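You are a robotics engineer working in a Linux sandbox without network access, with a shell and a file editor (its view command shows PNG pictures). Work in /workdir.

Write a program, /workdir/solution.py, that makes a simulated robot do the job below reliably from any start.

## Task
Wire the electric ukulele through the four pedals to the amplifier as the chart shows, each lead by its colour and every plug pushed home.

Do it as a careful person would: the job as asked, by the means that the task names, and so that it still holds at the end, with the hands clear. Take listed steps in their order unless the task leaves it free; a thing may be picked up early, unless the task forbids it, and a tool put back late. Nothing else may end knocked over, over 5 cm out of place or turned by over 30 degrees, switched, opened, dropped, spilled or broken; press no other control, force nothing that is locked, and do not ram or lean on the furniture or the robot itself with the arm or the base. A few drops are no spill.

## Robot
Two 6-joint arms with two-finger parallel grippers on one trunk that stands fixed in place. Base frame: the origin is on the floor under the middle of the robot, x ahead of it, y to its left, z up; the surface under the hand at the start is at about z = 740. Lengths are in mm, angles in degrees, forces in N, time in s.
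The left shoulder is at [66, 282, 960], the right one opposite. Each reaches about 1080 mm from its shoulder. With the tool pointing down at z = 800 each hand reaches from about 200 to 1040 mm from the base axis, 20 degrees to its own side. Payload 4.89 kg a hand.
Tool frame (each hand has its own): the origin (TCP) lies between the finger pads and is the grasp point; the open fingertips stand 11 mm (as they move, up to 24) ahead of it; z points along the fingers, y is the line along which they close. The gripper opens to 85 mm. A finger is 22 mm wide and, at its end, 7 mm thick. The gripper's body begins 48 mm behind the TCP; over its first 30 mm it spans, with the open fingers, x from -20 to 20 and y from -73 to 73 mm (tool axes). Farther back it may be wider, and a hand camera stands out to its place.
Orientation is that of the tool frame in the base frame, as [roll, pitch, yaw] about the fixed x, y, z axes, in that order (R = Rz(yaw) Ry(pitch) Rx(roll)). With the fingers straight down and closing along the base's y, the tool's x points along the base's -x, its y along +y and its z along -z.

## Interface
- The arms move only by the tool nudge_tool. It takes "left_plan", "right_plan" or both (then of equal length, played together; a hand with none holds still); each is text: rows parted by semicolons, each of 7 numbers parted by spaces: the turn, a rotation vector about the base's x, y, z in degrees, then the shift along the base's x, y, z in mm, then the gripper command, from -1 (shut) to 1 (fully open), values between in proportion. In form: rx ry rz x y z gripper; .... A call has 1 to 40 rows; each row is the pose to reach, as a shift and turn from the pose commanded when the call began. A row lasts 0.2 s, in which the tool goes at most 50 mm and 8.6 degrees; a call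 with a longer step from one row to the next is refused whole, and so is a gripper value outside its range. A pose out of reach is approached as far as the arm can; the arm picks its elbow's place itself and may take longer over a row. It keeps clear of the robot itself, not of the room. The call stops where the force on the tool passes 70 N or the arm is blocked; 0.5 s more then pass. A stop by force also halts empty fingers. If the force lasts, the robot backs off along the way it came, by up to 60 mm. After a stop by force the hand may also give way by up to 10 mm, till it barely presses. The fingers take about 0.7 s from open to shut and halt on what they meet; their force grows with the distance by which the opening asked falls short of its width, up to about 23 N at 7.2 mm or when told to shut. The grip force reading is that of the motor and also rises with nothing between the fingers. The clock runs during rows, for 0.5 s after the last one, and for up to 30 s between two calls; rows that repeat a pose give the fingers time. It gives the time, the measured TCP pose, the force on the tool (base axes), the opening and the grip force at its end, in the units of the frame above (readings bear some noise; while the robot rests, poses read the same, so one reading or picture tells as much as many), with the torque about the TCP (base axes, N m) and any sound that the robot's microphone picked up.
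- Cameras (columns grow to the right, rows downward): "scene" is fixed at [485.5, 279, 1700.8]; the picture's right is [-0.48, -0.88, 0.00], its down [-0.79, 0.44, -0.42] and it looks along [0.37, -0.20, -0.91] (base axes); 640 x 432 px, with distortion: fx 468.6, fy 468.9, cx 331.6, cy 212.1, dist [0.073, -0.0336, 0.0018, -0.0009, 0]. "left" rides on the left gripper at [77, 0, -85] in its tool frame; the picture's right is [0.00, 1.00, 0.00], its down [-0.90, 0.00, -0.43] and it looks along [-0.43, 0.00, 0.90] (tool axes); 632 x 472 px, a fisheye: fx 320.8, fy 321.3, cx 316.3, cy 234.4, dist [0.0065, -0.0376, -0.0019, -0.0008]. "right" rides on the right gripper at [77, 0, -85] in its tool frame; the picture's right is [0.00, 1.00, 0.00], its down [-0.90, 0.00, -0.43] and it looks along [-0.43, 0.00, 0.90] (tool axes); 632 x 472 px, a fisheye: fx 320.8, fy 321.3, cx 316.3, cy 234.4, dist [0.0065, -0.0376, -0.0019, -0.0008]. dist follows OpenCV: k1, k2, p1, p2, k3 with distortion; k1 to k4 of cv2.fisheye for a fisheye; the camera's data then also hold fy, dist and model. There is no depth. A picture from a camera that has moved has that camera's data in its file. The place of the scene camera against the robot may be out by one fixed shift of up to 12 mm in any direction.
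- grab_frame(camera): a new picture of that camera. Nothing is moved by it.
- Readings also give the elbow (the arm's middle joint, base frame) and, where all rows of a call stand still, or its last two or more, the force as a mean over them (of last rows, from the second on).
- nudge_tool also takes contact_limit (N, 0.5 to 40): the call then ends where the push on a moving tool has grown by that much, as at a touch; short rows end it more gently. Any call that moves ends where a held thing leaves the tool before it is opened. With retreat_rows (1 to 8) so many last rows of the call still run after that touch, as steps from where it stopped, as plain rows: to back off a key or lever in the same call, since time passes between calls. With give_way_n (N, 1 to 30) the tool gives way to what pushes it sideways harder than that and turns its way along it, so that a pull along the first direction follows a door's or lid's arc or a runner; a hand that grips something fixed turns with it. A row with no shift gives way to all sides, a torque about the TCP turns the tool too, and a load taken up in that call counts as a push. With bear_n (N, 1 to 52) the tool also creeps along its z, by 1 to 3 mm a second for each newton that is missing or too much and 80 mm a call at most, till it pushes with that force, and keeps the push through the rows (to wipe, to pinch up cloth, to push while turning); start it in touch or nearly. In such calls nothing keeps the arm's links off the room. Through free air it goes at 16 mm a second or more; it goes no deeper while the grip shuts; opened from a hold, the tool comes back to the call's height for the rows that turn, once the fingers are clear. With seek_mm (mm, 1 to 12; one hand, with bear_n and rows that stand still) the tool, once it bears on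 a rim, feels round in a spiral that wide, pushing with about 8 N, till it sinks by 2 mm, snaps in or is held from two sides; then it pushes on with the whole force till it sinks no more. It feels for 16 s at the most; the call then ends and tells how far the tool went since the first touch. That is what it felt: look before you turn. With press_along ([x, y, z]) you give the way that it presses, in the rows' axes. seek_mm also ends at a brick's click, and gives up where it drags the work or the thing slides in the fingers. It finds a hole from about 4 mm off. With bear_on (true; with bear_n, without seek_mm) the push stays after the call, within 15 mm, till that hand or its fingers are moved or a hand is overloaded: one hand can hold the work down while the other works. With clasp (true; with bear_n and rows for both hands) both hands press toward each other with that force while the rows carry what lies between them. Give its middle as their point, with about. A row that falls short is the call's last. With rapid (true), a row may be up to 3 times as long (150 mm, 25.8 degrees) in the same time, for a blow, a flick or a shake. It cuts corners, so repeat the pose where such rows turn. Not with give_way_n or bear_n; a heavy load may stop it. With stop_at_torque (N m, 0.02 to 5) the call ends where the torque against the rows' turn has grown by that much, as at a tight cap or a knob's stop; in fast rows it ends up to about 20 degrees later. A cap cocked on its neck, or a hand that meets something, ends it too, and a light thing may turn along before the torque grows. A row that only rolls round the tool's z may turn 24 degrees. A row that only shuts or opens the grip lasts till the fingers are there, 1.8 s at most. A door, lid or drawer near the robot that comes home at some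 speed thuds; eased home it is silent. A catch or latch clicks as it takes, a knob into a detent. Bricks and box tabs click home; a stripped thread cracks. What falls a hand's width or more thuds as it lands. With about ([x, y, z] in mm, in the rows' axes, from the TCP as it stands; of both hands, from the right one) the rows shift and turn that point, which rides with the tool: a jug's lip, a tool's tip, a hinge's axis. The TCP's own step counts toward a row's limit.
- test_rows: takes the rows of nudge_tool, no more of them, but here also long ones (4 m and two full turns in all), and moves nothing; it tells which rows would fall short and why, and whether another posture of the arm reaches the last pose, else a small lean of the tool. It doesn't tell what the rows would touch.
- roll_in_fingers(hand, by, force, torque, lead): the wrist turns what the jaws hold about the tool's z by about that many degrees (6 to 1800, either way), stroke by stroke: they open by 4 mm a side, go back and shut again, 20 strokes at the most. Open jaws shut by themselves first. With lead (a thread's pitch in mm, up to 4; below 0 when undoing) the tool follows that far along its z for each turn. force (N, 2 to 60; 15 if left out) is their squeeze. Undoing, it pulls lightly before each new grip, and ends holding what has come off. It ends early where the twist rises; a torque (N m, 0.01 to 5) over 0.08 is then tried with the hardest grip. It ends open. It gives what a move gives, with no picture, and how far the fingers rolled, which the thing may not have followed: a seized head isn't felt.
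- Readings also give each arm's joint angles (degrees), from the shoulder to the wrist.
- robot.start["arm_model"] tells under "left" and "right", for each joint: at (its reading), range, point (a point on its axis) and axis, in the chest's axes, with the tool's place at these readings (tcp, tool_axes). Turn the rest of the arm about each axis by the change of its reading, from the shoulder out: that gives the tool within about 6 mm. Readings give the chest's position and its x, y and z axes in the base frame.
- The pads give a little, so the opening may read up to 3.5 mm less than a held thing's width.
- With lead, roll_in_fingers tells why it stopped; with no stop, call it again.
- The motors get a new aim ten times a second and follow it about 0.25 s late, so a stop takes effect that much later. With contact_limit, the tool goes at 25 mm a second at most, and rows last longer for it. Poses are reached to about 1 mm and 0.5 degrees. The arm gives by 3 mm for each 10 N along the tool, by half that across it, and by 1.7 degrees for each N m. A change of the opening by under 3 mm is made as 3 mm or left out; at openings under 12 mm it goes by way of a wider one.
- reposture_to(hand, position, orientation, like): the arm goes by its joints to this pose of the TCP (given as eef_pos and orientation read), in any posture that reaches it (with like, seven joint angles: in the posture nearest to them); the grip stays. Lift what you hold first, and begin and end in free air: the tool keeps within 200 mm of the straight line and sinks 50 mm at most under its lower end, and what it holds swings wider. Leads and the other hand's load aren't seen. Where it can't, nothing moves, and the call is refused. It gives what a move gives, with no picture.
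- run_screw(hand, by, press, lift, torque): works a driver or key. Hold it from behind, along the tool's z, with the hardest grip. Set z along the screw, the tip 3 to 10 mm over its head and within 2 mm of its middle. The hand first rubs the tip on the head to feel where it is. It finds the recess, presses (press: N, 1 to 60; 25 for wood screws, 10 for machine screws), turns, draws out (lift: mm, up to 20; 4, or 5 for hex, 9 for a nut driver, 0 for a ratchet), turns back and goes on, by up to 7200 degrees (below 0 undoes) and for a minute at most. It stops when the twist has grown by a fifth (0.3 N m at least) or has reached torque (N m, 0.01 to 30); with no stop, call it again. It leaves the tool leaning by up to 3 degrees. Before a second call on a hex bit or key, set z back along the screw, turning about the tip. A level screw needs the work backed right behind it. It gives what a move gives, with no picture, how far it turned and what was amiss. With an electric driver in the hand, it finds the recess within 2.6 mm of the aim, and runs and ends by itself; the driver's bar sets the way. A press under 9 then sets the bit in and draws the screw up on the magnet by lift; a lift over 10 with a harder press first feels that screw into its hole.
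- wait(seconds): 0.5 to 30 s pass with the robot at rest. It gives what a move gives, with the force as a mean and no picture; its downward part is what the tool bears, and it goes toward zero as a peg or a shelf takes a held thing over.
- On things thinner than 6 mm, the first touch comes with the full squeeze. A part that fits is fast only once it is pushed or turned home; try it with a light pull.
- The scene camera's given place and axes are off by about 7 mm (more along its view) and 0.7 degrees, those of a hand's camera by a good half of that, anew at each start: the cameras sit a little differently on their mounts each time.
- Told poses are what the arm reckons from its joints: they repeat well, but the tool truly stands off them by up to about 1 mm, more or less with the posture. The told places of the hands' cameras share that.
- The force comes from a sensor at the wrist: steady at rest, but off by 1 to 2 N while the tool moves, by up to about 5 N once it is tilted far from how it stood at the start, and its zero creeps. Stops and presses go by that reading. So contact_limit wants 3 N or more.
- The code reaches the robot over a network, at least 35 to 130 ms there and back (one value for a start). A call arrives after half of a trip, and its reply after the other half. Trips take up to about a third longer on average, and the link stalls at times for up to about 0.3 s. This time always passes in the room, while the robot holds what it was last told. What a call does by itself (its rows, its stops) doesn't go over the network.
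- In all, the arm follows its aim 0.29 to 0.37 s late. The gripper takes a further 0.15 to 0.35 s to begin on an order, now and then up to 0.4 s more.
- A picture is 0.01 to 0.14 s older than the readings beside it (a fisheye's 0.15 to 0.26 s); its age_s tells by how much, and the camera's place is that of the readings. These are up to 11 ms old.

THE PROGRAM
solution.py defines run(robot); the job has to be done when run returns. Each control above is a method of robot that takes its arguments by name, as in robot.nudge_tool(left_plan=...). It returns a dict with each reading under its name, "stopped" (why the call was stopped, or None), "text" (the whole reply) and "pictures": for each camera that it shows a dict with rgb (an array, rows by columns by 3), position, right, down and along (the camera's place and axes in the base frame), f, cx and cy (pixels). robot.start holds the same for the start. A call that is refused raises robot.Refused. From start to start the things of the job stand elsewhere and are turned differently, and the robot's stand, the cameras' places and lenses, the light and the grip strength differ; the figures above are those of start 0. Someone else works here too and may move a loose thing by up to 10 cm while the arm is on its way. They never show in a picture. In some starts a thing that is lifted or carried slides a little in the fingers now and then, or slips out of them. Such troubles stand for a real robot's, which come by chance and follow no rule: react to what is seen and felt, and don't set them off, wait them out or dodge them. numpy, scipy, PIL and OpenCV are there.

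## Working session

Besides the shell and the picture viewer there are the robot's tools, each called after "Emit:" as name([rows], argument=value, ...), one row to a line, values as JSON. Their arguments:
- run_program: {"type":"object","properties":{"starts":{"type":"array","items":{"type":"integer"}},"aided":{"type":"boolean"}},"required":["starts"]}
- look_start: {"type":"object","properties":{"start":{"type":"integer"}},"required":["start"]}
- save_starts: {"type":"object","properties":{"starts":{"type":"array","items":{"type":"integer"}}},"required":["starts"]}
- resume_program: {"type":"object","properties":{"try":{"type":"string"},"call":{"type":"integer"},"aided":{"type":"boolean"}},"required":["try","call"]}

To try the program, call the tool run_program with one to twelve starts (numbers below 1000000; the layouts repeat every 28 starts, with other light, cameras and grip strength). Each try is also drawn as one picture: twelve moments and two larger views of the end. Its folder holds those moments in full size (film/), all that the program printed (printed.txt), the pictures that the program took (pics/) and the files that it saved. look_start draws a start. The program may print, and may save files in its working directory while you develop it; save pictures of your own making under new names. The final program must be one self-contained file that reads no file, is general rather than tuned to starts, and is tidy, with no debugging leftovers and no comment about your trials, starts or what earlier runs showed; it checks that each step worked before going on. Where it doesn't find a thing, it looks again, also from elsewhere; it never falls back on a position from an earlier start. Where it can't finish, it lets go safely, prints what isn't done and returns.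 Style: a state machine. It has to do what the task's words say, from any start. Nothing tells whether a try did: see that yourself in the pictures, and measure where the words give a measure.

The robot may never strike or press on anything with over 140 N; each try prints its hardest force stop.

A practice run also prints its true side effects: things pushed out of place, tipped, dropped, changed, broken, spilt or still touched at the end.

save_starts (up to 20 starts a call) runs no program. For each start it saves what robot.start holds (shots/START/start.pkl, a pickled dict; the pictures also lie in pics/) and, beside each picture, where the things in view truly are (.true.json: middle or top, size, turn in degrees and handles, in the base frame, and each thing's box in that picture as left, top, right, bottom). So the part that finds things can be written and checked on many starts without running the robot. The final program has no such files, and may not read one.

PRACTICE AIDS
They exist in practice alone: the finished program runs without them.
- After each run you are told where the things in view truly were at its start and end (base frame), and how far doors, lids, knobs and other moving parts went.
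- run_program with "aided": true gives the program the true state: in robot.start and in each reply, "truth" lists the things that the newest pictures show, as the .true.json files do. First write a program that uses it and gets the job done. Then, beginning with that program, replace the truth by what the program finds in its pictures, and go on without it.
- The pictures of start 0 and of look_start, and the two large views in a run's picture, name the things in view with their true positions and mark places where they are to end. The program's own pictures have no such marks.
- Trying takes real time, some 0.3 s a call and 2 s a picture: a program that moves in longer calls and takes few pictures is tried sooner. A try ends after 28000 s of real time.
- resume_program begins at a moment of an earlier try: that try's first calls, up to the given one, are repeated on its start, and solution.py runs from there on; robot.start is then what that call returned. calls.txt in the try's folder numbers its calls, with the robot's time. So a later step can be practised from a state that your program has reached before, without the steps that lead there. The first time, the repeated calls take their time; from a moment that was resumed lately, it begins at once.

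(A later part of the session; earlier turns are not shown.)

```bash
cd /workdir && cat src/60_job.py
```

```text
# ----------------------------------------------------------------------------------------- the job

GRASP = Plug(np.array([4.0, 0.0, 16.5]), np.array([cos(50), 0.0, sin(50)]))  # a well-held plug, tool frame
HANG_Z, HANG_DROP, HANG_OFFSET = 970.0, 335.0, 55.0
TAKE_AZIMUTH = 140.0
PUSH_AZIMUTHS = (155.0, 210.0, 110.0)  # each new try at a socket bends the cables round it another way
NARROW, WIDE = 28.0, 44.0
HOVER = 130.0  # how high over its socket a plug arrives
PINCH_PARTS = ((0, BARREL_RADIUS, 4), (32, PIN_RADIUS, 8), (-42, CABLE_RADIUS, 7))  # place, radius and side play
PINCH_SPOTS = [(along, side * play, radius) for along, radius, play in PINCH_PARTS for side in (0, -1, 1)]
PINCH_LEANS = (0, 12, -12, 24, -24, 36, -36)
SURVEY_STANCES = ((180, 0), (250, 0), (215, 25), (180, 35), (125, 35), (110, 0))  # azimuth and lean
SURVEY_SHIFTS = np.array([(0, 0, 0), (-35, 45, 25), (25, -45, -15)], float)
TRIES_IN_A_ROW, SETBACKS_ALLOWED, COLLISIONS_ALLOWED = 3, 30, 2


@dataclass
class Socket:
    device: str
    point: np.ndarray
    filled: bool = False
    home: bool = False  # whether its plug was heard to snap in
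    refusals: int = 0  # how often it would not
    proud: float = 0.0  # by how much its plug was last seen to stand out
    reseated: bool = False

    def plug(self, depth=PIN_LENGTH):
        """A plug whose pin is that deep in this socket, or above it where the depth is below zero."""
        return Plug(self.point + (BARREL_HALF + PIN_LENGTH - depth) * Z, -Z)


@dataclass
class Lead:
    """A lead and its two sockets, by the hand that serves each."""
    colour: str
    sockets: dict
    lies_at: float  # its y on the table, infinite where that is not known
    put_off: int = 0
    bad_pinches: list = field(default_factory=list)

    @property
    def wired(self):
        return all(socket.filled for socket in self.sockets.values())

    @property
    def stuck(self):
        """Whether it is plugged into a loose device alone, which a pull on the plug would lift."""
        return [socket.device in LOOSE for socket in self.sockets.values() if socket.filled] == [True]

    def screens(self, other):
        """How much this lead, once wired, would arch between the robot and the place where another lies."""
        right, left = sorted(socket.point[1] for socket in self.sockets.values())
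        return ramp(min(other.lies_at - right, left - other.lies_at), -50, 20)


@dataclass
class Pinch:
    """A way to pick up a lying plug: where the fingertips go, and the width that they will hold."""
    merit: float
    hand: str
    pose: Pose
    plug: Plug
    spot: np.ndarray
    width: float


class Job:
    """The state machine: each state is a method that does one step and returns the next state.

    survey -> choose -> decide -> (find -> pick_up | take | dangle | insert | unplug) -> decide ...
    and, once every lead is wired, choose -> inspect (-> reseat -> inspect) -> finish.
    A step that fails raises a Setback, which leads back to decide, directly or by slacken or put_off.
    """

    def __init__(self, robot):
        self.rig = Rig(robot)
        self.plan = Planner(self.rig)
        self.leads, self.lead, self.pinch, self.taker = [], None, None, None
        self.station = None  # where a free plug hangs to be taken
        self.held = dict.fromkeys(HANDS)  # each hand's plug, in its tool frame
        self.ready = dict.fromkeys(HANDS, False)  # whether it is held fit to be pushed in
        self.setbacks, self.failed, self.streak = 0, None, 0

    def run(self):
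        state = self.survey
        while state:
            try:
                state = state()
            except Exception as setback:  # a Setback, a refused call, or a fit with nothing to work on
                print(f"{state.__name__}: {setback}")
                state = self.recover(state, setback)

    def recover(self, state, setback):
        """Has a failed step tried again; after repeated failures the lead is put down for later."""
        self.setbacks += 1
        self.streak = self.streak + 1 if state == self.failed else 1
        self.failed = state
        if state == self.survey:
            return self.survey if self.setbacks < len(SURVEY_SHIFTS) else self.finish
        unsafe = self.plan.caught or self.plan.collisions > COLLISIONS_ALLOWED
        if unsafe or self.setbacks > SETBACKS_ALLOWED or state == self.inspect:
            return self.finish
        if state == self.pick_up:
            self.lead.bad_pinches.append(self.pinch.spot)
        if isinstance(setback, Snag) and any(self.held.values()):
            return self.slacken
        return self.decide if self.streak < TRIES_IN_A_ROW else self.put_off

    # -- looking

    def views_from(self, hand, poses):
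        return (self.rig.look(hand) for _ in self.plan.visit(hand, poses))

    @staticmethod
    def search(views, find):
        """Takes one more picture after another until find succeeds on those so far."""
        seen, failure = [], Setback("there is no place to look from")
        for view in views:
            seen.append(view)
            try:
                return find(seen)
            except Setback as setback:
                failure = setback
        raise failure

    def make_room(self, hand):
        """Takes the other hand home, or farther out where a hand has reached across."""
        other = OTHER[hand]
        across = max(SIDE[other] * self.rig.aim[hand].p[1] - 80, 0)
        self.plan.travel(other, HOME[other].shifted(SIDE[other] * across * Y))

    def survey(self):
        """Finds the devices' sockets and reads from the chart which lead joins which."""
        rig, plan, shift = self.rig, self.plan, SURVEY_SHIFTS[self.setbacks]
        overviews, chart_views = [], []
        for hand in HANDS:
            self.make_room(hand)
            plan.travel(hand, Pose(shift + [760, SIDE[hand] * 130, 1020], DOWN))
            view = rig.look(hand)
            rig.gain[hand] = view.table_gain([860, SIDE[hand] * 90])
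            view.rebalance(rig.gain[hand])
            overviews.append(view)
            chart_views += self.views_from(hand, [Pose(shift + [720, SIDE[hand] * 100, 1020], leaning(180, 55))])
        inputs, outputs = self.measure_pedals(overviews, shift)
        for view in chart_views:
            view.remount(rig.mount[view.hand])
        rows, plan.solid["chart"] = read_chart(chart_views)
        middle = np.mean(list(inputs.values()) + list(outputs.values()), axis=0)
        outputs[UKULELE] = self.locate(UKULELE, "left", middle + 330 * Y)
        inputs[AMPLIFIER] = self.locate(AMPLIFIER, "right", middle - 330 * Y)
        self.station = np.array([min(middle[0] + 115, 860), 0, HANG_Z])
        for source, colour, sink in rows:
            ends = [Socket(source, outputs[source]), Socket(sink, inputs[sink])]
            ends.sort(key=lambda end: -end.point[1])
            seen = [plug.centre[1] for view in overviews for plug in self.lying(view, colour)]
            self.leads.append(Lead(colour, dict(zip(HANDS, ends)), np.mean(seen) if seen else np.inf))
        return self.choose

    def measure_pedals(self, overviews, shift):
        """The pedals' IN and OUT sockets; seen from many sides, they also tell how the cameras are mounted."""
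        points = {(colour, i): point for colour in PEDALS for i, point in enumerate(find_pedal(overviews, colour))}
        middle = np.mean(list(points.values()), axis=0) + shift / 2
        views = list(overviews)
        for hand in HANDS[::-1]:
            side = SIDE[hand]
            self.make_room(hand)
            views += self.views_from(hand, [facing(middle + side * 60 * Y, leaning(side * azimuth, lean), 230)
                                            for azimuth, lean in SURVEY_STANCES])
        sightings = []
        for view, (key, point) in itertools.product(views, points.items()):
            if norm(view.eye.p - point) < 380 and unit(view.eye.p - point)[2] > 0.55:
                marks = [mark for mark, _ in socket_marks(view, point, 10) if face_tint(view, mark, key[0]) > 0.3]
                sightings += [(view, key, view.project(mark)) for mark in marks[:1]]
        points = adjust_cameras(self.rig, sightings, points)
        inputs, outputs = {}, {}
        for colour in PEDALS:
            left, right = points[colour, 0], points[colour, 1]
            inputs[colour], outputs[colour] = read_labels(colour, points, sightings)
            yaw = angle_of(right[0] - left[0], left[1] - right[1])
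            self.plan.solid[colour] = Box.standing((left + right) / 2 - 29 * heading(yaw), yaw, PEDAL_SIZE, TABLE_Z)
        return inputs, outputs

    def locate(self, device, hand, near):
        """The socket of the ukulele or the amplifier, which stand loose; notes the room that they take."""
        outward = SIDE[hand] * Y
        poses = [facing(near + shift, leaning(azimuth, 0), 300) for shift, azimuth in (
            (0, 180), (70 * X, 160), (120 * outward, 200), (-70 * X, 180), (-100 * outward, 180))]
        point, self.plan.solid[device] = self.search(self.views_from(hand, poses),
                                                     lambda views: LOOSE[device](views[-1], near))
        return point

    # -- deciding

    def choose(self):
        """Takes on the lead that will be least in the way of the others; one that has been put off waits."""
        waiting = [lead for lead in self.leads if not lead.wired and not lead.stuck]
        if not waiting:
            return self.inspect
        self.lead = min(waiting, key=lambda lead: (
            lead.put_off, sum(lead.screens(other) for other in waiting if other is not lead)))
        self.failed = None
        return self.decide

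    def decide(self):
        """Picks the step that follows from what is held and what is plugged in."""
        for hand in HANDS:
            self.ready[hand] &= self.holds(hand, 2 * BARREL_RADIUS)
            if self.held[hand] and self.rig.empty(hand):
                dbg('LOST', hand)
                self.let_go(hand, NARROW)
        holders = [hand for hand in HANDS if self.held[hand]]
        seated = [hand for hand in HANDS if self.lead.sockets[hand].filled]
        if self.lead.wired or self.lead.stuck and not self.ready[OTHER[seated[0]]]:
            self.put_down()
            return self.choose
        if seated:
            return self.insert if self.ready[OTHER[seated[0]]] else self.unplug
        if len(holders) == 2:
            for hand in filter(self.plan.is_low, HANDS):
                self.lift(hand, self.plan.way_up(hand, self.rig.aim[hand]))
            return self.insert if all(self.ready.values()) else self.dangle
        return self.take if holders else self.find

    def slacken(self):
        """Lets go of one plug of a snagged lead; the hand that took its plug last keeps it."""
        self.let_go(min((hand for hand in HANDS if self.held[hand]), key=lambda hand: hand == self.taker), WIDE)
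        return self.decide

    def put_off(self):
        """Lays a troublesome lead down, to begin it anew later."""
        self.lead.put_off += 1
        self.put_down()
        return self.choose

    # -- holding

    def holds(self, hand, width):
        return -PAD_GIVE < self.rig.opening(hand) - width < 2.5 and not self.rig.empty(hand)

    def close_on(self, hand, plug, width=2 * BARREL_RADIUS):
        """Shuts the fingers on a plug, which they bring into their middle."""
        held = plug.into(self.rig.measured(hand))
        self.rig.grip(hand, 0)
        dbg('closed', hand, self.rig.opening(hand), held.centre.round(1), held.axis.round(3))
        if not self.holds(hand, width):
            self.let_go(hand, NARROW)
            raise Setback(f"the {hand} hand has missed the {self.lead.colour} plug")
        self.held[hand] = Plug(held.centre * [1, 0, 1], unit(held.axis * [1, 0, 1]))

    def let_go(self, hand, opening):
        self.held[hand], self.ready[hand] = None, False
        self.rig.grip(hand, opening)
        self.plan.back_off(hand)

    def lift(self, hand, path):
        """Lifts a held plug along a path; lets go of it again where a cable turns out to be caught in the fingers."""
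        if not self.plan.feel(hand, path):
            self.let_go(hand, WIDE)
            raise Setback(f"the {hand} hand could not lift the {self.lead.colour} plug")

    def put_down(self):
        """Lets go of whatever is held, the last plug just above the table behind the pedals."""
        holders = sorted((hand for hand in HANDS if self.held[hand]), key=lambda hand: self.rig.aim[hand].p[2])
        for hand in holders:
            if hand == holders[-1]:
                y = np.clip(np.mean([socket.point[1] for socket in self.lead.sockets.values()]), -200, 200)
                self.make_room(hand)
                next(self.plan.visit(hand, [Pose(np.array([self.station[0] + 40, y + aside, z]), DOWN)
                                            for z in (800, 860) for aside in (0, -70, 70, -140, 140)]), None)
            self.let_go(hand, WIDE)

    def upright(self, hand, centre, azimuth=None):
        """The pose in which a hand holds its plug pin down at a point."""
        held = self.held[hand] if self.ready[hand] else GRASP
        return holding(held, Plug(centre, -Z), SIDE[hand] * TAKE_AZIMUTH if azimuth is None else azimuth)

    def aloft(self, hand):
        """The pose from which the other plug of the held lead hangs at the station."""
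        R = turn(Z, -SIDE[hand] * 35) @ turn(X, SIDE[hand] * 150) @ leaning(180, 90)
        held = self.held[hand]
        return Pose(self.station + HANG_DROP * Z - R @ (held.centre - HANG_OFFSET * held.axis), R)

    def midway(self, hand, spread):
        """A pose halfway between upright and aloft, where the hands pass each other."""
        way = straight([self.upright(hand, self.station)], [self.aloft(hand)])[0]
        return Pose(self.station + [-30, SIDE[hand] * spread, 190], way.R[len(way.R) // 2])

    # -- picking a lead up

    def lying(self, view, colour, around=None, reach=330):
        """The plugs of a colour that a picture shows on the table, behind the pedals unless told where."""
        if around is None:
            around = np.array([self.station[0] + 20, view.eye.p[1]])
        view.rebalance(view.table_gain([self.station[0] + 30, np.clip(around[1], -150, 150)]))
        return find_lying(view, colour, around, reach, self.plan.hidden)

    def pinches(self, view, plug, hands):
        """The ways in which the hands can pinch a lying plug from above: by its barrel, its pin or its cable."""
        others = [other for lead in self.leads if not lead.wired
                  for other in self.lying(view, lead.colour, plug.centre, 60) if norm(other.centre - plug.centre) > 8]
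        foot = np.r_[plug.centre[:2], max(plug.centre[2] - BARREL_RADIUS, TABLE_Z) + 2]
        for along, aside, radius in PINCH_SPOTS:
            spot = foot + along * normal_part(plug.axis, Z) + aside * np.cross(Z, plug.axis)
< truncated lines 304-398 >
...abs(abs(azimuth) - TAKE_AZIMUTH) / 10

        plan = self.plan
        hanging = Box(Pose(plug.centre - 80 * plug.axis, frame_along(plug.axis, X)), np.array([125, 10, 10]))
        for azimuth in sorted(SIDE[hand] * np.arange(60, 221, 20), key=drawback):
            grasp = holding(GRASP, plug, azimuth)
            plan.cables["hanging"] = hanging
            path = plan.route(hand, grasp.backed(60))
            del plan.cables["hanging"]
            if path is not None and plan.gap(hand, straight([path[-1]], [grasp])[0], cables=False) > 0:
                plan.go({hand: path}, pace=25)
                dbg('azimuth', azimuth, len(path.p))
                return azimuth
        raise Setback(f"the {hand} hand cannot get to the hanging {self.lead.colour} plug")

    def spot_hanging(self, hand):
        """The hanging plug, and the pictures from several sides in which a hand has found it."""
        poses = [facing(self.station, leaning(SIDE[hand] * azimuth, lean), 230)
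                 for azimuth, lean in ((90, 35), (140, 35), (115, 50), (165, 25))]
        self.plan.travel(hand, poses[0])
        first = self.view_at_rest(hand)
        if self.rig.empty(OTHER[hand]):
            raise Setback(f"the {self.lead.colour} lead has slipped from the {OTHER[hand]} hand")
        return self.search(self.views_from(hand, poses[1:]), lambda later: (
            find_hanging([first] + later, self.lead.colour, self.station), [first] + later))

    def take(self):
        """Lets the free plug hang from one hand and takes it with the other, ready to be pushed in."""
        rig, colour = self.rig, self.lead.colour
        hand = "right" if self.held["left"] else "left"
        self.raise_lead(OTHER[hand])
        rig.grip(hand, WIDE)
        rough, views = self.spot_hanging(hand)
        azimuth = self.approach_hanging(hand, rough)
        views.append(rig.look(hand))
        plug = PlugFit(views, colour).refine(rough, COARSE + FINE)
        dbg('moved', (plug.tip - rough.tip).round(1), plug.centre.round(1), plug.axis.round(3))
        if norm(plug.centre - rough.centre) > 6:
            raise Setback(f"the {colour} plug does not hang still")
        rig.reach(hand, holding(GRASP, plug, azimuth), pace=12)
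        self.close_on(hand, PlugFit(views + [rig.look(hand)], colour).refine(plug, FINE))
        self.ready[hand], self.taker = True, hand
        return self.decide

    def dangle(self):
        """Lets go of a plug that is not held well, so that it hangs from the other hand."""
        hand = "right" if self.ready["left"] else "left"
        holder = OTHER[hand]
        last = {hand: self.upright(hand, self.station + 25 * heading(SIDE[hand] * TAKE_AZIMUTH) + 30 * Z),
                holder: self.aloft(holder)}
        self.plan.carry([{h: self.midway(h, spread) for h in HANDS}, last] for spread in (95, 120))
        self.let_go(hand, WIDE)
        return self.decide

    # -- plugging in

    def approach_azimuth(self, hand, socket):
        """The side on which the wrist has most room while the hand pushes a plug into a socket."""
        scores, liked = {}, PUSH_AZIMUTHS[socket.refusals % len(PUSH_AZIMUTHS)]
        for azimuth in SIDE[hand] * np.arange(110, 211, 10):
            seated = self.upright(hand, socket.plug().centre, azimuth)
            firm, soft = self.plan.room_above(hand, seated, NARROW, WITHDRAWN[OTHER[hand]])
            spare = self.rig.arms[hand].joints(self.over(hand, socket, HOVER, azimuth))[1]
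            scores[azimuth] = 3 * min(firm, 10) + min(soft, 8) + 5 * min(spare, 4) - abs(abs(azimuth) - liked) / 10
        return max(scores, key=scores.get)

    def over(self, hand, socket, height, azimuth):
        """The pose in which the tip of the hand's plug is at a height above a socket."""
        return self.upright(hand, socket.plug(-height).centre, azimuth)

    def levelling(self):
        """Stages that end with both plugs upright side by side.

        Where a hand is aloft, the lower one first draws back, lest the slack cable slip behind its gripper.
        """
        level = {hand: self.upright(hand, self.station + [0, SIDE[hand] * 85, 50]) for hand in HANDS}
        low, top = sorted(HANDS, key=lambda hand: self.rig.aim[hand].p[2])
        if self.rig.aim[top].p[2] < HANG_Z + 250:
            return [level]
        drawn = self.upright(low, self.station + 90 * heading(SIDE[low] * TAKE_AZIMUTH) + 30 * Z)
        return [{low: drawn, top: self.rig.aim[top]}, {low: drawn, top: self.midway(top, 100)}, level]

    def bring_pair(self, hand, socket, azimuth):
        """Brings one plug low over its socket, the other hand keeping the cable slack; gives a picture on the way."""
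        other, stages = OTHER[hand], self.levelling()
        aside = socket.point + SIDE[other] * 170 * Y + 40 * X
        aside[2] = max(end.point[2] for end in self.lead.sockets.values())
        beside = [self.upright(other, aside + 175 * Z, SIDE[other] * turned) for turned in (140, 120, 160)]
        self.plan.carry(stages + [{hand: self.over(hand, socket, HOVER, azimuth), other: pose}] for pose in beside)
        view = self.rig.look(hand)
        self.plan.carry([[{hand: self.over(hand, socket, 20, azimuth), other: self.rig.aim[other].shifted(-40 * Z)}]])
        return view

    def bring_last(self, hand, socket, azimuth):
        """Brings a lead's second plug low over its socket; gives a picture on the way."""
        self.plan.carry([[{**self.rig.aim, hand: self.over(hand, socket, 70, azimuth)}]])
        view = self.rig.look(hand)
        self.rig.line(hand, self.over(hand, socket, 20, azimuth))
        return view

    def relocate(self, hand, socket):
        """Finds a loose device's socket anew, with the hand that holds the plug for it."""
        def views():
            azimuth = self.approach_azimuth(hand, socket)
            for turned, shift in ((0, 0), (-30, 30 * Z), (30, -SIDE[hand] * 60 * Y), (0, [-50, 0, 20])):
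                pose = self.over(hand, socket, 110, azimuth + turned).shifted(70 * heading(azimuth + turned) + shift)
                stages = [{**self.rig.aim, hand: pose}]
                if self.plan.in_step(stages)[1] >= 0:
                    self.plan.carry([stages])
                    yield self.rig.look(hand)

        find = LOOSE[socket.device]
        socket.point, self.plan.solid[socket.device] = self.search(views(), lambda seen: find(seen[-1], socket.point))
        dbg('relocated', socket.point.round(1))

    def depth(self, hand, socket):
        return socket.point[2] - self.held[hand].out_of(self.rig.measured(hand)).tip[2]

    def enter(self, hand, socket, azimuth):
        """Feels for the hole with the pin and pushes; tells whether the plug has snapped home at once."""
        rig, snaps = self.rig, self.rig.snaps
        for offset in (0, 6, -6):
            start = self.over(hand, socket, 5, azimuth).shifted(offset * heading(azimuth))
            rig.reach(hand, start, pace=5, guard=8)
            rig.stay(hand, 4, bear_n=24, seek_mm=4, press_along=[0, 0, -1])
            dbg('PUSHED', self.lead.colour, hand, azimuth, offset, 'depth', self.depth(hand, socket).round(1), rig.reading.get("heard"), rig.force(hand), [v for k, v in rig.reading.items() if 'first touch' in k])
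            if rig.snaps > snaps or self.depth(hand, socket) > 7:
                rig.ease(hand)
                return rig.snaps > snaps
            rig.line(hand, start.shifted(12 * Z), pace=5)
            if not self.holds(hand, 2 * BARREL_RADIUS):
                break
        self.ready[hand] = False
        raise Setback(f"the {self.lead.colour} plug does not find its socket")

    def grasp_standing(self, hand, plug, azimuth):
        """Takes a square hold of a plug that stands in a socket."""
        self.rig.grip(hand, NARROW)
        self.rig.reach(hand, holding(GRASP, plug, azimuth), pace=5, guard=12)
        self.close_on(hand, plug)
        self.ready[hand] = True

    def press_home(self, hand, socket, azimuth, depth):
        """Takes a new hold of a plug that is part of the way in and pushes; tells whether it has snapped home."""
        rig, snaps = self.rig, self.rig.snaps
        for _ in range(4):
            depth = min(depth, PIN_LENGTH)
            self.grasp_standing(hand, socket.plug(depth), azimuth)
            rig.line(hand, rig.aim[hand].shifted((depth - PIN_LENGTH - 24) * Z), pace=1.5, guard=28)
            rig.ease(hand)
            before, depth = depth, self.depth(hand, socket)
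            dbg('PRESSED', np.round(before, 1), depth.round(1), rig.snaps > snaps, rig.force(hand))
            if rig.snaps > snaps or before > PIN_LENGTH - 6 and depth - before < 2:
                break
        return rig.snaps > snaps

    def withdraw(self, hand, socket):
        """Leaves a plug in its socket, and notes the room that it and its cable take."""
        plan, key = self.plan, (self.lead.colour, hand)
        socket.filled = True
        self.let_go(hand, NARROW)
        plan.solid[key] = Box.standing(socket.point, 0, (14, 14, 42), socket.point[2])
        plan.travel(hand, HOME[hand])
        plan.cables[key] = Box.standing(socket.point - SIDE[hand] * 20 * Y, 0, (30, 60, 75), socket.point[2])

    def insert(self):
        """Pushes one plug home; a pedal's socket comes before that of a device that stands loose.

        A plug that a cable keeps from its seat is drawn out for a new try, unless a loose device would come with it.
        """
        sockets = self.lead.sockets
        hand = min((hand for hand in HANDS if not sockets[hand].filled), key=lambda hand: sockets[hand].device in LOOSE)
        socket = sockets[hand]
        if socket.device in LOOSE:
            self.relocate(hand, socket)
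        azimuth = self.approach_azimuth(hand, socket)
        bring = self.bring_pair if self.held[OTHER[hand]] else self.bring_last
        views = [bring(hand, socket, azimuth), self.rig.look(hand)]
        if not self.holds(hand, 2 * BARREL_RADIUS):
            raise Setback(f"the {self.lead.colour} plug has slipped in the {hand} hand")
        self.held[hand] = find_held(views, self.lead.colour, self.held[hand])
        marks = socket_marks(views[-1], socket.point, 6)
        dbg('marks', [((mark - socket.point).round(1), round(score, 2)) for mark, score in marks])
        if marks and marks[0][1] > 0.7:
            socket.point = marks[0][0]
        elif socket.device in LOOSE and not marks:
            raise Setback(f"the socket for the {self.lead.colour} plug is no longer where it was")
        socket.home = (self.enter(hand, socket, azimuth)
                       or self.press_home(hand, socket, azimuth, self.depth(hand, socket)))
        if not socket.home and socket.device not in LOOSE and socket.refusals < TRIES_IN_A_ROW:
            socket.refusals += 1
            self.rig.line(hand, self.rig.aim[hand].shifted((PIN_LENGTH + 15) * Z), pace=3)
            raise Setback(f"something keeps the {self.lead.colour} plug from going home")
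        self.withdraw(hand, socket)
        return self.decide

    def approach_standing(self, hand, socket):
        """Brings an empty hand up to the plug in a socket; gives the side from which it comes."""
        for boxes in (self.plan.solid, self.plan.cables):
            boxes.pop((self.lead.colour, hand), None)
        self.plan.travel(OTHER[hand], WITHDRAWN[OTHER[hand]])
        self.rig.grip(hand, NARROW)
        azimuth = self.approach_azimuth(hand, socket)
        near = holding(GRASP, socket.plug(), azimuth).backed(50)
        self.plan.travel(hand, near.shifted([-30, 0, 90]))
        self.rig.line(hand, near, pace=15)
        return azimuth

    def unplug(self):
        """Pulls out a plug whose mate has got away, so that the lead can hang from it again."""
        hand = "left" if self.lead.sockets["left"].filled else "right"
        socket = self.lead.sockets[hand]
        self.put_down()
        azimuth = self.approach_standing(hand, socket)
        socket.filled = False
        self.grasp_standing(hand, socket.plug(), azimuth)
        stopped = self.rig.line(hand, self.rig.aim[hand].shifted(40 * Z), pace=3)
        dbg('PULLED', stopped, self.rig.opening(hand), self.rig.force(hand))
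        if stopped or not self.holds(hand, 2 * BARREL_RADIUS):
            self.withdraw(hand, socket)
            raise Setback(f"the {self.lead.colour} plug does not come out")
        return self.decide

    # -- ending

    def inspect(self):
        """Looks over all plugs from the front; one that has come out or stands proud is seen to."""
        views = []
        points = sorted((socket.point for lead in self.leads for socket in lead.sockets.values()), key=lambda p: -p[1])
        for hand, row in zip(HANDS, (points, points[::-1])):
            self.make_room(hand)
            self.rig.grip(hand, FULL_OPENING)
            views += self.views_from(hand, [facing(np.mean(row[i:i + 3], axis=0), leaning(azimuth, 30), 300)
                                            for i in (0, 3) for azimuth in (180, SIDE[hand] * 145)])
        for lead in self.leads:
            for socket in lead.sockets.values():
                socket.proud = stand_out(views, lead.colour, socket.plug(), socket.point) if socket.filled else 0.0
                if socket.proud > PIN_LENGTH:
                    self.lead, socket.filled = lead, False
                    return self.decide
        return self.reseat if self.doubtful() else self.finish

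    def doubtful(self):
        return [(lead, hand, socket) for lead in self.leads for hand, socket in lead.sockets.items()
                if socket.filled and not socket.reseated and (socket.proud > 1.2 or not socket.home)]

    def reseat(self):
        """Pushes once more on each plug that has not snapped in or seems to stand proud."""
        for lead, hand, socket in self.doubtful():
            self.lead, socket.reseated = lead, True
            azimuth = self.approach_standing(hand, socket)
            with suppress(Setback):
                socket.home |= self.press_home(hand, socket, azimuth, PIN_LENGTH - socket.proud)
            self.withdraw(hand, socket)
        return self.inspect

    def finish(self):
        """Empties and clears the hands, and tells what is not done."""
        with suppress(Exception):
            self.put_down()
        for hand in HANDS:
            with suppress(Exception):
                self.rig.grip(hand, FULL_OPENING)
                self.plan.travel(hand, HOME[hand])
        undone = [lead.colour for lead in self.leads
                  if not lead.wired or any(not socket.home or socket.proud > 3 for socket in lead.sockets.values())]
        if not self.leads:
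            print("Not done: the devices and the chart were not made out, so nothing is wired.")
        elif undone:
            print("Not done: these leads are not home at both ends:", ", ".join(undone))
        else:
            print("All leads are wired.")
        return None


def run(robot):
    Job(robot).run()
```

```bash
cd /workdir && sed -n 300,402p src/60_job.py
```

```text
                  for other in self.lying(view, lead.colour, plug.centre, 60) if norm(other.centre - plug.centre) > 8]
        foot = np.r_[plug.centre[:2], max(plug.centre[2] - BARREL_RADIUS, TABLE_Z) + 2]
        for along, aside, radius in PINCH_SPOTS:
            spot = foot + along * normal_part(plug.axis, Z) + aside * np.cross(Z, plug.axis)
            drawback = abs(along) / 5 + abs(aside) / 3 + 40 * clutter(view, plug, along, aside, radius, NARROW)
            drawback += 30 * ramp(room_among(others, spot, plug.axis, NARROW), 3, -2)
            drawback += 20 * sum(norm(spot - place) < 15 for place in self.lead.bad_pinches)
            for hand, lean in itertools.product(hands, PINCH_LEANS):
                R = leaning(angle_of(plug.axis[1], plug.axis[0]), lean)
                pose = Pose(spot - FINGERTIP * R[:, 2] + FINGER_HALF_WIDTH * sin(abs(lean)) * Z, R)
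                firm, soft = self.plan.room_above(hand, pose, NARROW, HOME[OTHER[hand]])
                if firm > 4:
                    merit = min(firm, 15) + min(soft, 10) / 2 + SIDE[hand] * spot[1] / 50 - abs(lean) / 4 - drawback
                    yield Pinch(merit, hand, pose, plug, spot, 2 * radius)

    def best(self, pinches):
        if not pinches:
            raise Setback(f"no {self.lead.colour} plug is seen where a hand can take it")
        dbg('pinch', *[(b.hand, round(b.merit, 1), b.plug.centre.round(1), b.width, (b.pose.p - b.plug.centre).round(1)) for b in [max(pinches, key=lambda pinch: pinch.merit)]][0])
        return max(pinches, key=lambda pinch: pinch.merit)

    def overviews(self):
        """Pictures of the table behind the pedals, by the nearer hand first and then from ever other places."""
        hands = HANDS if self.lead.lies_at > 0 else HANDS[::-1]
        for x, y, azimuth, lean in ((20, 130, 180, 15), (90, 60, 120, 0), (-10, 280, 200, 0)):
            for hand in hands:
                self.make_room(hand)
                self.rig.grip(hand, FULL_OPENING)
                middle = np.array([self.station[0] + x, SIDE[hand] * y, TABLE_Z])
                yield from self.views_from(hand, [facing(middle, leaning(SIDE[hand] * azimuth, lean), 330)])
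            hands = hands[::-1]

    def find(self):
        """Looks for the lead's plugs on the table and settles how to pick one up."""
        pinches = []
        for count, view in enumerate(self.overviews(), 1):
            for plug in self.lying(view, self.lead.colour):
                pinches += self.pinches(view, plug, HANDS)
            if pinches and (self.best(pinches).merit > 15 or count >= 2 + 2 * self.lead.put_off):
                break
        self.pinch = self.best(pinches)
        return self.pick_up

    def pick_up(self):
        """Looks at the chosen plug from near by, pinches it and lifts it off the table."""
        rig, hand, place = self.rig, self.pinch.hand, self.pinch.plug.centre

        def best_in_sight(views):
            plugs = self.lying(views[-1], self.lead.colour, place, 70)
            return self.best([pinch for plug in plugs for pinch in self.pinches(views[-1], plug, [hand])])

        self.make_room(hand)
        rig.grip(hand, NARROW)
        poses = [self.pinch.pose.shifted(110 * Z)]
        poses += [facing(place, leaning(azimuth, lean), 240)
                  for azimuth, lean in ((180, -25), (115, 0), (245, 0), (180, 20))]
        self.pinch = pinch = self.search(self.views_from(hand, poses), best_in_sight)
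        self.plan.travel(hand, pinch.pose.shifted(110 * Z))
        stopped = rig.line(hand, pinch.pose.shifted(20 * Z), guard=12) or rig.line(hand, pinch.pose, pace=5, guard=8)
        if stopped and norm(rig.aim[hand].p - pinch.pose.p) > 5:
            self.let_go(hand, NARROW)
            raise Setback(f"something is in the way of the {hand} hand's fingers")
        self.close_on(hand, pinch.plug, pinch.width)
        self.raise_lead(hand)
        return self.decide

    # -- getting both plugs upright into the hands

    def raise_lead(self, hand):
        """Lifts the held plug, first straight up, until the other one hangs at the station."""
        start, goal = self.rig.aim[hand], self.aloft(hand)
        if norm(start.p - goal.p) < 10:
            return
        self.make_room(hand)
        up = self.plan.way_up(hand, start)
        for share in (1, 0.6, 0.3, 0):
            high = goal.shifted(share * (np.clip(start.p[1], -300, 300) - goal.p[1]) * Y)
            low = high.shifted(min(max(start.p[2], 1060) - high.p[2], 0) * Z)
            turning = self.rig.arms[hand].swing(up[-1], low)
            rest = Pose.joined(straight([low], [high]) + straight([high], [goal]))
            if self.plan.gap(hand, Pose.joined([turning, rest]), cables=False) > 0:
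                self.lift(hand, Pose.joined([up, turning]))
                return self.plan.go({hand: rest}, pace=15)
        raise Setback(f"the {hand} hand cannot lift the lead")

    def view_at_rest(self, hand):
        """A picture taken once the hanging plug has stopped swinging."""
        view = self.rig.look(hand)
        for _ in range(12):
            self.rig.wait(2.8)
            before, view = view, self.rig.look(hand)
            if not stirred(before, view):
                break
        return view

    def approach_hanging(self, hand, plug):
        """Brings a hand up to a hanging plug, not from where its cable curves to; gives the side that it comes from."""
        def drawback(azimuth):
            return 170 * max(0, plug.axis @ heading(azimuth) - 0.1) + abs(abs(azimuth) - TAKE_AZIMUTH) / 10

        plan = self.plan
        hanging = Box(Pose(plug.centre - 80 * plug.axis, frame_along(plug.axis, X)), np.array([125, 10, 10]))
        for azimuth in sorted(SIDE[hand] * np.arange(60, 221, 20), key=drawback):
```

```bash
cd /workdir && cat src/50_plan.py src/20_rig.py
```

```text
# ---------------------------------------------------------------------------------------- planning

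OUT_OF_REACH = -1000.0
CLEAR_Z = 1000.0  # a tool this high is clear of the wired cables
SNAG = 15.0  # the pull on a hand that tells of a caught cable
ESCAPES = ((-60, 0, 40), (70, 0, 0), (0, 70, 20), (0, -70, 20))
HOME = {hand: Pose(np.array([600.0, SIDE[hand] * 400, 1080]), DOWN) for hand in HANDS}
WITHDRAWN = {hand: HOME[hand].shifted(-200 * X) for hand in HANDS}


def facing(target, R, distance):
    """The tool pose with frame R whose camera has the target a little above its picture's middle."""
    return Pose(target - R @ (np.array([77, 0, -85]) + distance * unit([-0.25, 0, 0.97])), R)


class Planner:
    """Knows what is in the way, and moves the arms round it."""

    def __init__(self, rig):
        self.rig = rig
        self.solid = {"table": Box.standing((1000, 0), 0, (820, 2000, 40), TABLE_Z - 40)}
        self.cables = {}
        self.collisions = 0
        self.caught = False  # whether a hand hangs in a cable

    def hidden(self, eye, points):
        """Which of the points an eye cannot see for the chart, a pedal or the amplifier."""
        sight = points[:, None] + np.linspace(0.02, 0.8, 40)[:, None] * (eye - points)[:, None]
        return np.any([self.solid[name].distance(sight).min(axis=-1) < 6
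                       for name in PEDALS + (AMPLIFIER, "chart")], axis=0)

    def clearance(self, hand, poses, opening=None, pads=True, cables=True, beside=None):
        """For each of a stack of poses, the gap to the nearest thing, or OUT_OF_REACH."""
        rig, other = self.rig, OTHER[hand]
        centres, radii = rig.arms[hand].balls(poses, rig.opening(hand) if opening is None else opening)
        if not pads:
            centres, radii = centres[:, PAD_BALLS:], radii[PAD_BALLS:]
        boxes = list(self.solid.values()) + (list(self.cables.values()) if cables else [])
        gaps = [(box.distance(centres) - radii).min(axis=-1) for box in boxes]
        others, other_radii = rig.arms[other].balls(beside or rig.aim[other], rig.opening(other))
        between = norm(centres[:, :, None] - others[..., None, :, :]) - radii[:, None] - other_radii
        gaps.append(between.min(axis=(1, 2)) - 10)
        least_spare = min(0, rig.arms[hand].joints(rig.aim[hand])[1] - 1)
        return np.where(rig.arms[hand].joints(poses)[1] > least_spare, np.min(gaps, axis=0), OUT_OF_REACH)

    def gap(self, hand, path, opening=None, **options):
        """The least clearance along a path, which the joints must be able to follow without a jump."""
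        joints = self.rig.arms[hand].joints(path)[0]
        smooth = np.abs(np.diff(joints, axis=0)).max(initial=0) < 25
        return self.clearance(hand, path, opening, **options).min() if smooth else OUT_OF_REACH

    def room_above(self, hand, pose, opening, beside):
        """The clearance on the last of the way straight down to a pose: from firm things, and from the cables too."""
        way = straight([pose.shifted(130 * Z)], [pose], 12)[0]
        return [self.gap(hand, way, opening, pads=False, cables=cables, beside=beside) for cables in (False, True)]

    def within_reach(self, hand, path):
        """The first part of a path, as far as the arm can follow it with ease."""
        easy = self.rig.arms[hand].joints(path)[1] > 3
        return path[:max(1, np.argmin(np.r_[easy, False]))]

    def route(self, hand, goal):
        """A free way for an empty hand: the direct one if there is, else one over higher or nearer poses."""
        arm, start = self.rig.arms[hand], self.rig.aim[hand]
        ends = self.clearance(hand, Pose.stack([start, goal]))
        if ends[1] < 0:
            return None
        away = np.array([-60, SIDE[hand] * 60, 60])
        exits, entries = ([pose.shifted(60 * Z), pose.backed(70), pose.shifted(away), pose.shifted(2 * away)]
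                          for pose in (start, goal))
        options = [[]] + [[via] for via in exits + entries + [HOME[hand]]]
        options += [[a, b] for a, b in zip(exits, entries)] + [[a, HOME[hand], b] for a in exits for b in entries]
        for vias in options:
            stops = [start] + vias + [goal]
            if (arm.joints(Pose.stack(stops[1:]))[1] > 0).all():
                path = Pose.joined([arm.swing(a, b) for a, b in zip(stops, stops[1:])])
                needed = np.minimum(ends[0] + 0.2 * norm(path.p - start.p), ends[1] + 0.2 * norm(path.p - goal.p)) - 3
                if (self.clearance(hand, path) > np.minimum(needed, 20)).all():
                    return path
        return None

    def go(self, paths, pace=40.0):
        """Follows paths; gently with a lead in the fingers or round a hand, for a brisk pull would tear it."""
        gentle = self.caught or any(self.rig.asked[hand] == 0 for hand in paths)
        stopped = self.rig.follow(paths, pace, SNAG if gentle else None)
        if stopped and "as much as was asked" in stopped:
            raise Snag("a hand is held back")
        if stopped:
            self.collisions += "force" in stopped or "blocked" in stopped
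            raise Setback(stopped)

    def feel(self, hand, path):
        """Follows a path gently and tells whether it got through; a hand that is held back returns along it."""
        stopped = self.rig.follow({hand: path}, guard=SNAG)
        if stopped:
            now = self.rig.aim[hand]
            dbg('CAUGHT', hand, path.p[0].round(), now.p.round(), self.rig.force(hand))
            back = path[np.argmin(norm(path.p - now.p) + turn_between(path.R, now.R))::-1]
            self.go({hand: back[:max(1, len(back.p) - 2)]}, pace=12)
        return not stopped

    def is_low(self, hand):
        return self.rig.aim[hand].p[2] < CLEAR_Z - 50

    def way_up(self, hand, pose):
        return self.within_reach(hand, straight([pose], [pose.shifted(max(CLEAR_Z - pose.p[2], 0) * Z)])[0])

    def ways_out(self, hand):
        """Paths from among the cables: first straight back and up, then by way of places to each side."""
        start = self.rig.aim[hand]
        behind = self.within_reach(hand, straight([start], [start.backed(80)])[0])
        yield Pose.joined([behind, self.way_up(hand, behind[-1])])
        for escape in ESCAPES:
            aside = behind[len(behind.p) // 2].shifted(escape)
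            path = Pose.joined(straight([self.rig.aim[hand]], [aside]) + [self.way_up(hand, aside)])
            if self.gap(hand, path, pads=False, cables=False) > 0:
                yield path

    def back_off(self, hand):
        """Draws an open hand from among the cables; where one catches on it, it works itself free."""
        if not any(self.feel(hand, path) for _ in range(3) for path in self.ways_out(hand)):
            self.caught = True
            raise Setback(f"the {hand} hand is caught on a cable")

    def travel(self, hand, goal):
        if norm(goal.p - self.rig.aim[hand].p) + turn_between(goal.R, self.rig.aim[hand].R) < 4:
            return
        path = self.route(hand, goal)
        if path is None:
            raise Setback(f"the {hand} hand has no free way")
        self.go({hand: path})

    def visit(self, hand, poses):
        """Takes a hand to one after another of those poses that it can get to, and yields at each."""
        for pose in poses:
            if self.route(hand, pose) is not None:
                self.travel(hand, pose)
                yield pose

    def in_step(self, stages):
        """Straight paths for both hands through stages, each a pose for every hand, and their least clearance."""
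        stages = [self.rig.aim] + stages
        legs = [straight([a[hand] for hand in HANDS], [b[hand] for hand in HANDS]) for a, b in zip(stages, stages[1:])]
        paths = {hand: Pose.joined([leg[i] for leg in legs]) for i, hand in enumerate(HANDS)}
        return paths, min(self.gap(hand, paths[hand], beside=paths[OTHER[hand]], cables=False, pads=False)
                          for hand in HANDS)

    def carry(self, choices, pace=25.0):
        """Moves both hands in step by the first roomy enough of several series of stages."""
        plans = []
        for stages in choices:
            plans.append(self.in_step(stages))
            if plans[-1][1] > 12:
                break
        paths, gap = max(plans, key=lambda plan: plan[1])
        if gap < 0:
            raise Setback("the hands have no free way together")
        self.go(paths, pace)


# ----------------------------------------------------------------------------------------- cameras

SIGHT_RADIUS, FINGERS_ROW = 230, 35  # pixels from a picture's middle: to its edge, and down to the fingers


class View:
    """One picture of a hand camera, with that camera's mounting error taken out."""

    def __init__(self, picture, hand, tool, opening, mount, gain):
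        self.hand, self.tool, self.opening = hand, tool, opening
        left, _, right = np.linalg.svd(np.array([picture["right"], picture["down"], picture["along"]], float).T)
        self.told = Pose(np.array(picture["position"], float), left @ right)
        self.focal = np.array([picture["f"], picture.get("fy", picture["f"])])
        self.centre = np.array([picture["cx"], picture["cy"]])
        self.dist = np.array(picture["dist"], float)
        self.raw = np.asarray(picture["rgb"])
        self.remount(mount)
        self.rebalance(gain)

    def remount(self, mount):
        twist = Rotation.from_rotvec(mount[3:], degrees=True).as_matrix()
        self.eye = Pose(self.told.out(mount[:3]), self.told.R @ twist)

    def rebalance(self, gain):
        self.gain, self.rgb = gain, (self.raw * gain).astype(np.float32)

    def table_gain(self, middle):
        """The gain of each colour that makes the table round a point read 100, if enough of it is in sight."""
        points = patch(np.r_[middle[:2], TABLE_Z], 110, 5)
        offsets = self.project(points) - self.centre
        table = self.sample(self.raw, points)[(norm(offsets) < SIGHT_RADIUS) & (offsets[..., 1] < FINGERS_ROW)]
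        return 100 / np.maximum(np.median(table, axis=0), 10) if len(table) > 200 else self.gain

    def in_tool_frame(self):
        view = copy.copy(self)
        view.eye = Pose(self.tool.into(self.eye.p), self.tool.R.T @ self.eye.R)
        return view

    def project(self, points):
        local = self.eye.into(points)
        radius = norm(local[..., :2]) + 1e-9
        angle = np.minimum(np.arctan2(radius, local[..., 2]), 1.4)
        bent = angle * (1 + sum(k * angle ** (2 * i + 2) for i, k in enumerate(self.dist)))
        return self.centre + self.focal * local[..., :2] * (bent / radius)[..., None]

    def sample(self, image, points):
        """Values of an image of this view's size at a two-dimensional array of points."""
        pixels = self.project(points).astype(np.float32)
        return cv2.remap(image, pixels[..., 0], pixels[..., 1], cv2.INTER_LINEAR)


# ------------------------------------------------------------------------------------------ motion

STIFFNESS = 3.0  # N for each mm that a tool is held back


class Rig:
    """The two arms: their readings, their commanded poses and the calls that move them."""

    def __init__(self, robot):
        self.robot = robot
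        self.reading = robot.start
        self.arms = {hand: Arm(robot.start, hand) for hand in HANDS}
        self.aim = {hand: self.measured(hand) for hand in HANDS}
        self.asked = {hand: min(self.opening(hand), FULL_OPENING) for hand in HANDS}
        self.mount = {hand: np.zeros(6) for hand in HANDS}
        self.gain = {hand: np.ones(3) for hand in HANDS}
        self.snaps = 0  # how many have been heard

    def measured(self, hand):
        frame = Rotation.from_euler("xyz", self.reading[hand + "_orientation"], degrees=True).as_matrix()
        return Pose(np.array(self.reading[hand + "_eef_pos"], float), frame)

    def opening(self, hand):
        return self.reading[hand + "_opening"]

    def empty(self, hand):
        """Whether the fingers have shut on nothing."""
        return self.opening(hand) < 0.4

    def force(self, hand):
        return np.array(self.reading[hand + "_contact_force"], float)

    def look(self, hand):
        picture = self.robot.grab_frame(camera=hand)["pictures"][hand]
        return View(picture, hand, self.measured(hand), self.opening(hand), self.mount[hand], self.gain[hand])

    def call(self, rows, **options):
        """Plays each hand's poses as the rows of one call; tells why it was stopped, or None."""
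        for hand, poses in rows.items():
            start = self.aim[hand]
            turns = Rotation.from_matrix(poses.R @ start.R.T).as_rotvec(degrees=True)
            grips = np.full((len(turns), 1), 2 * self.asked[hand] / FULL_OPENING - 1)
            table = np.hstack([turns, poses.p - start.p, grips])
            options[hand + "_plan"] = "; ".join(" ".join(f"{v:.3f}" for v in row) for row in table)
        self.reading = self.robot.nudge_tool(**options)
        self.snaps += "snap" in str(self.reading.get("heard"))
        stopped = self.reading["stopped"]
        for hand, poses in rows.items():
            self.aim[hand] = self.measured(hand) if stopped else poses[-1]
        return stopped

    def stay(self, hand, count, **options):
        return self.call({hand: Pose.stack([self.aim[hand]] * count)}, **options)

    def wait(self, seconds):
        self.reading = self.robot.wait(seconds=seconds)

    def grip(self, hand, opening):
        if abs(opening - self.asked[hand]) > 1:
            self.asked[hand] = opening
            self.stay(hand, 4)

    def follow(self, paths, pace=40.0, guard=None):
        """Follows finely sampled paths in step, at pace mm a row; with guard it ends at a push of that many N."""
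        ways = {hand: Pose.joined([Pose.stack([self.aim[hand]]), path]) for hand, path in paths.items()}
        steps = np.max([np.maximum(norm(np.diff(way.p, axis=0)) / pace, turn_between(way.R[1:], way.R[:-1]) / 7.5)
                        for way in ways.values()], axis=0)
        rows, load = [], 0.0
        for i, step in enumerate(steps):
            if load + step > 1 and i:
                rows.append(i)
                load = 0.0
            load += step
        rows += [len(steps)] * 3
        options = {"contact_limit": guard} if guard else {}
        while rows:
            turned = np.any([turn_between(way.R[rows], self.aim[hand].R) > 150 for hand, way in ways.items()], axis=0)
            count = min(40, np.argmax(turned) if turned.any() else len(rows))
            stopped = self.call({hand: way[rows[:count]] for hand, way in ways.items()}, **options)
            if stopped:
                return stopped
            rows = rows[count:]
        self.aim.update({hand: self.measured(hand) for hand in paths})
        return None

    def line(self, hand, goal, pace=30.0, guard=None):
        return self.follow({hand: straight([self.aim[hand]], [goal], min(pace, 8.0))[0]}, pace, guard)

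    def reach(self, hand, goal, pace, guard=None):
        """Goes straight to a pose, and then makes up for what is missing."""
        stopped = self.line(hand, goal, pace, guard)
        if not stopped and norm(self.aim[hand].p - goal.p) > 0.8:
            return self.line(hand, goal, pace, guard)
        return stopped

    def ease(self, hand):
        """Takes the push off a hand that bears down."""
        push = self.force(hand)[2]
        if push > 6:
            self.line(hand, self.aim[hand].shifted(push / STIFFNESS * Z), pace=3)
```

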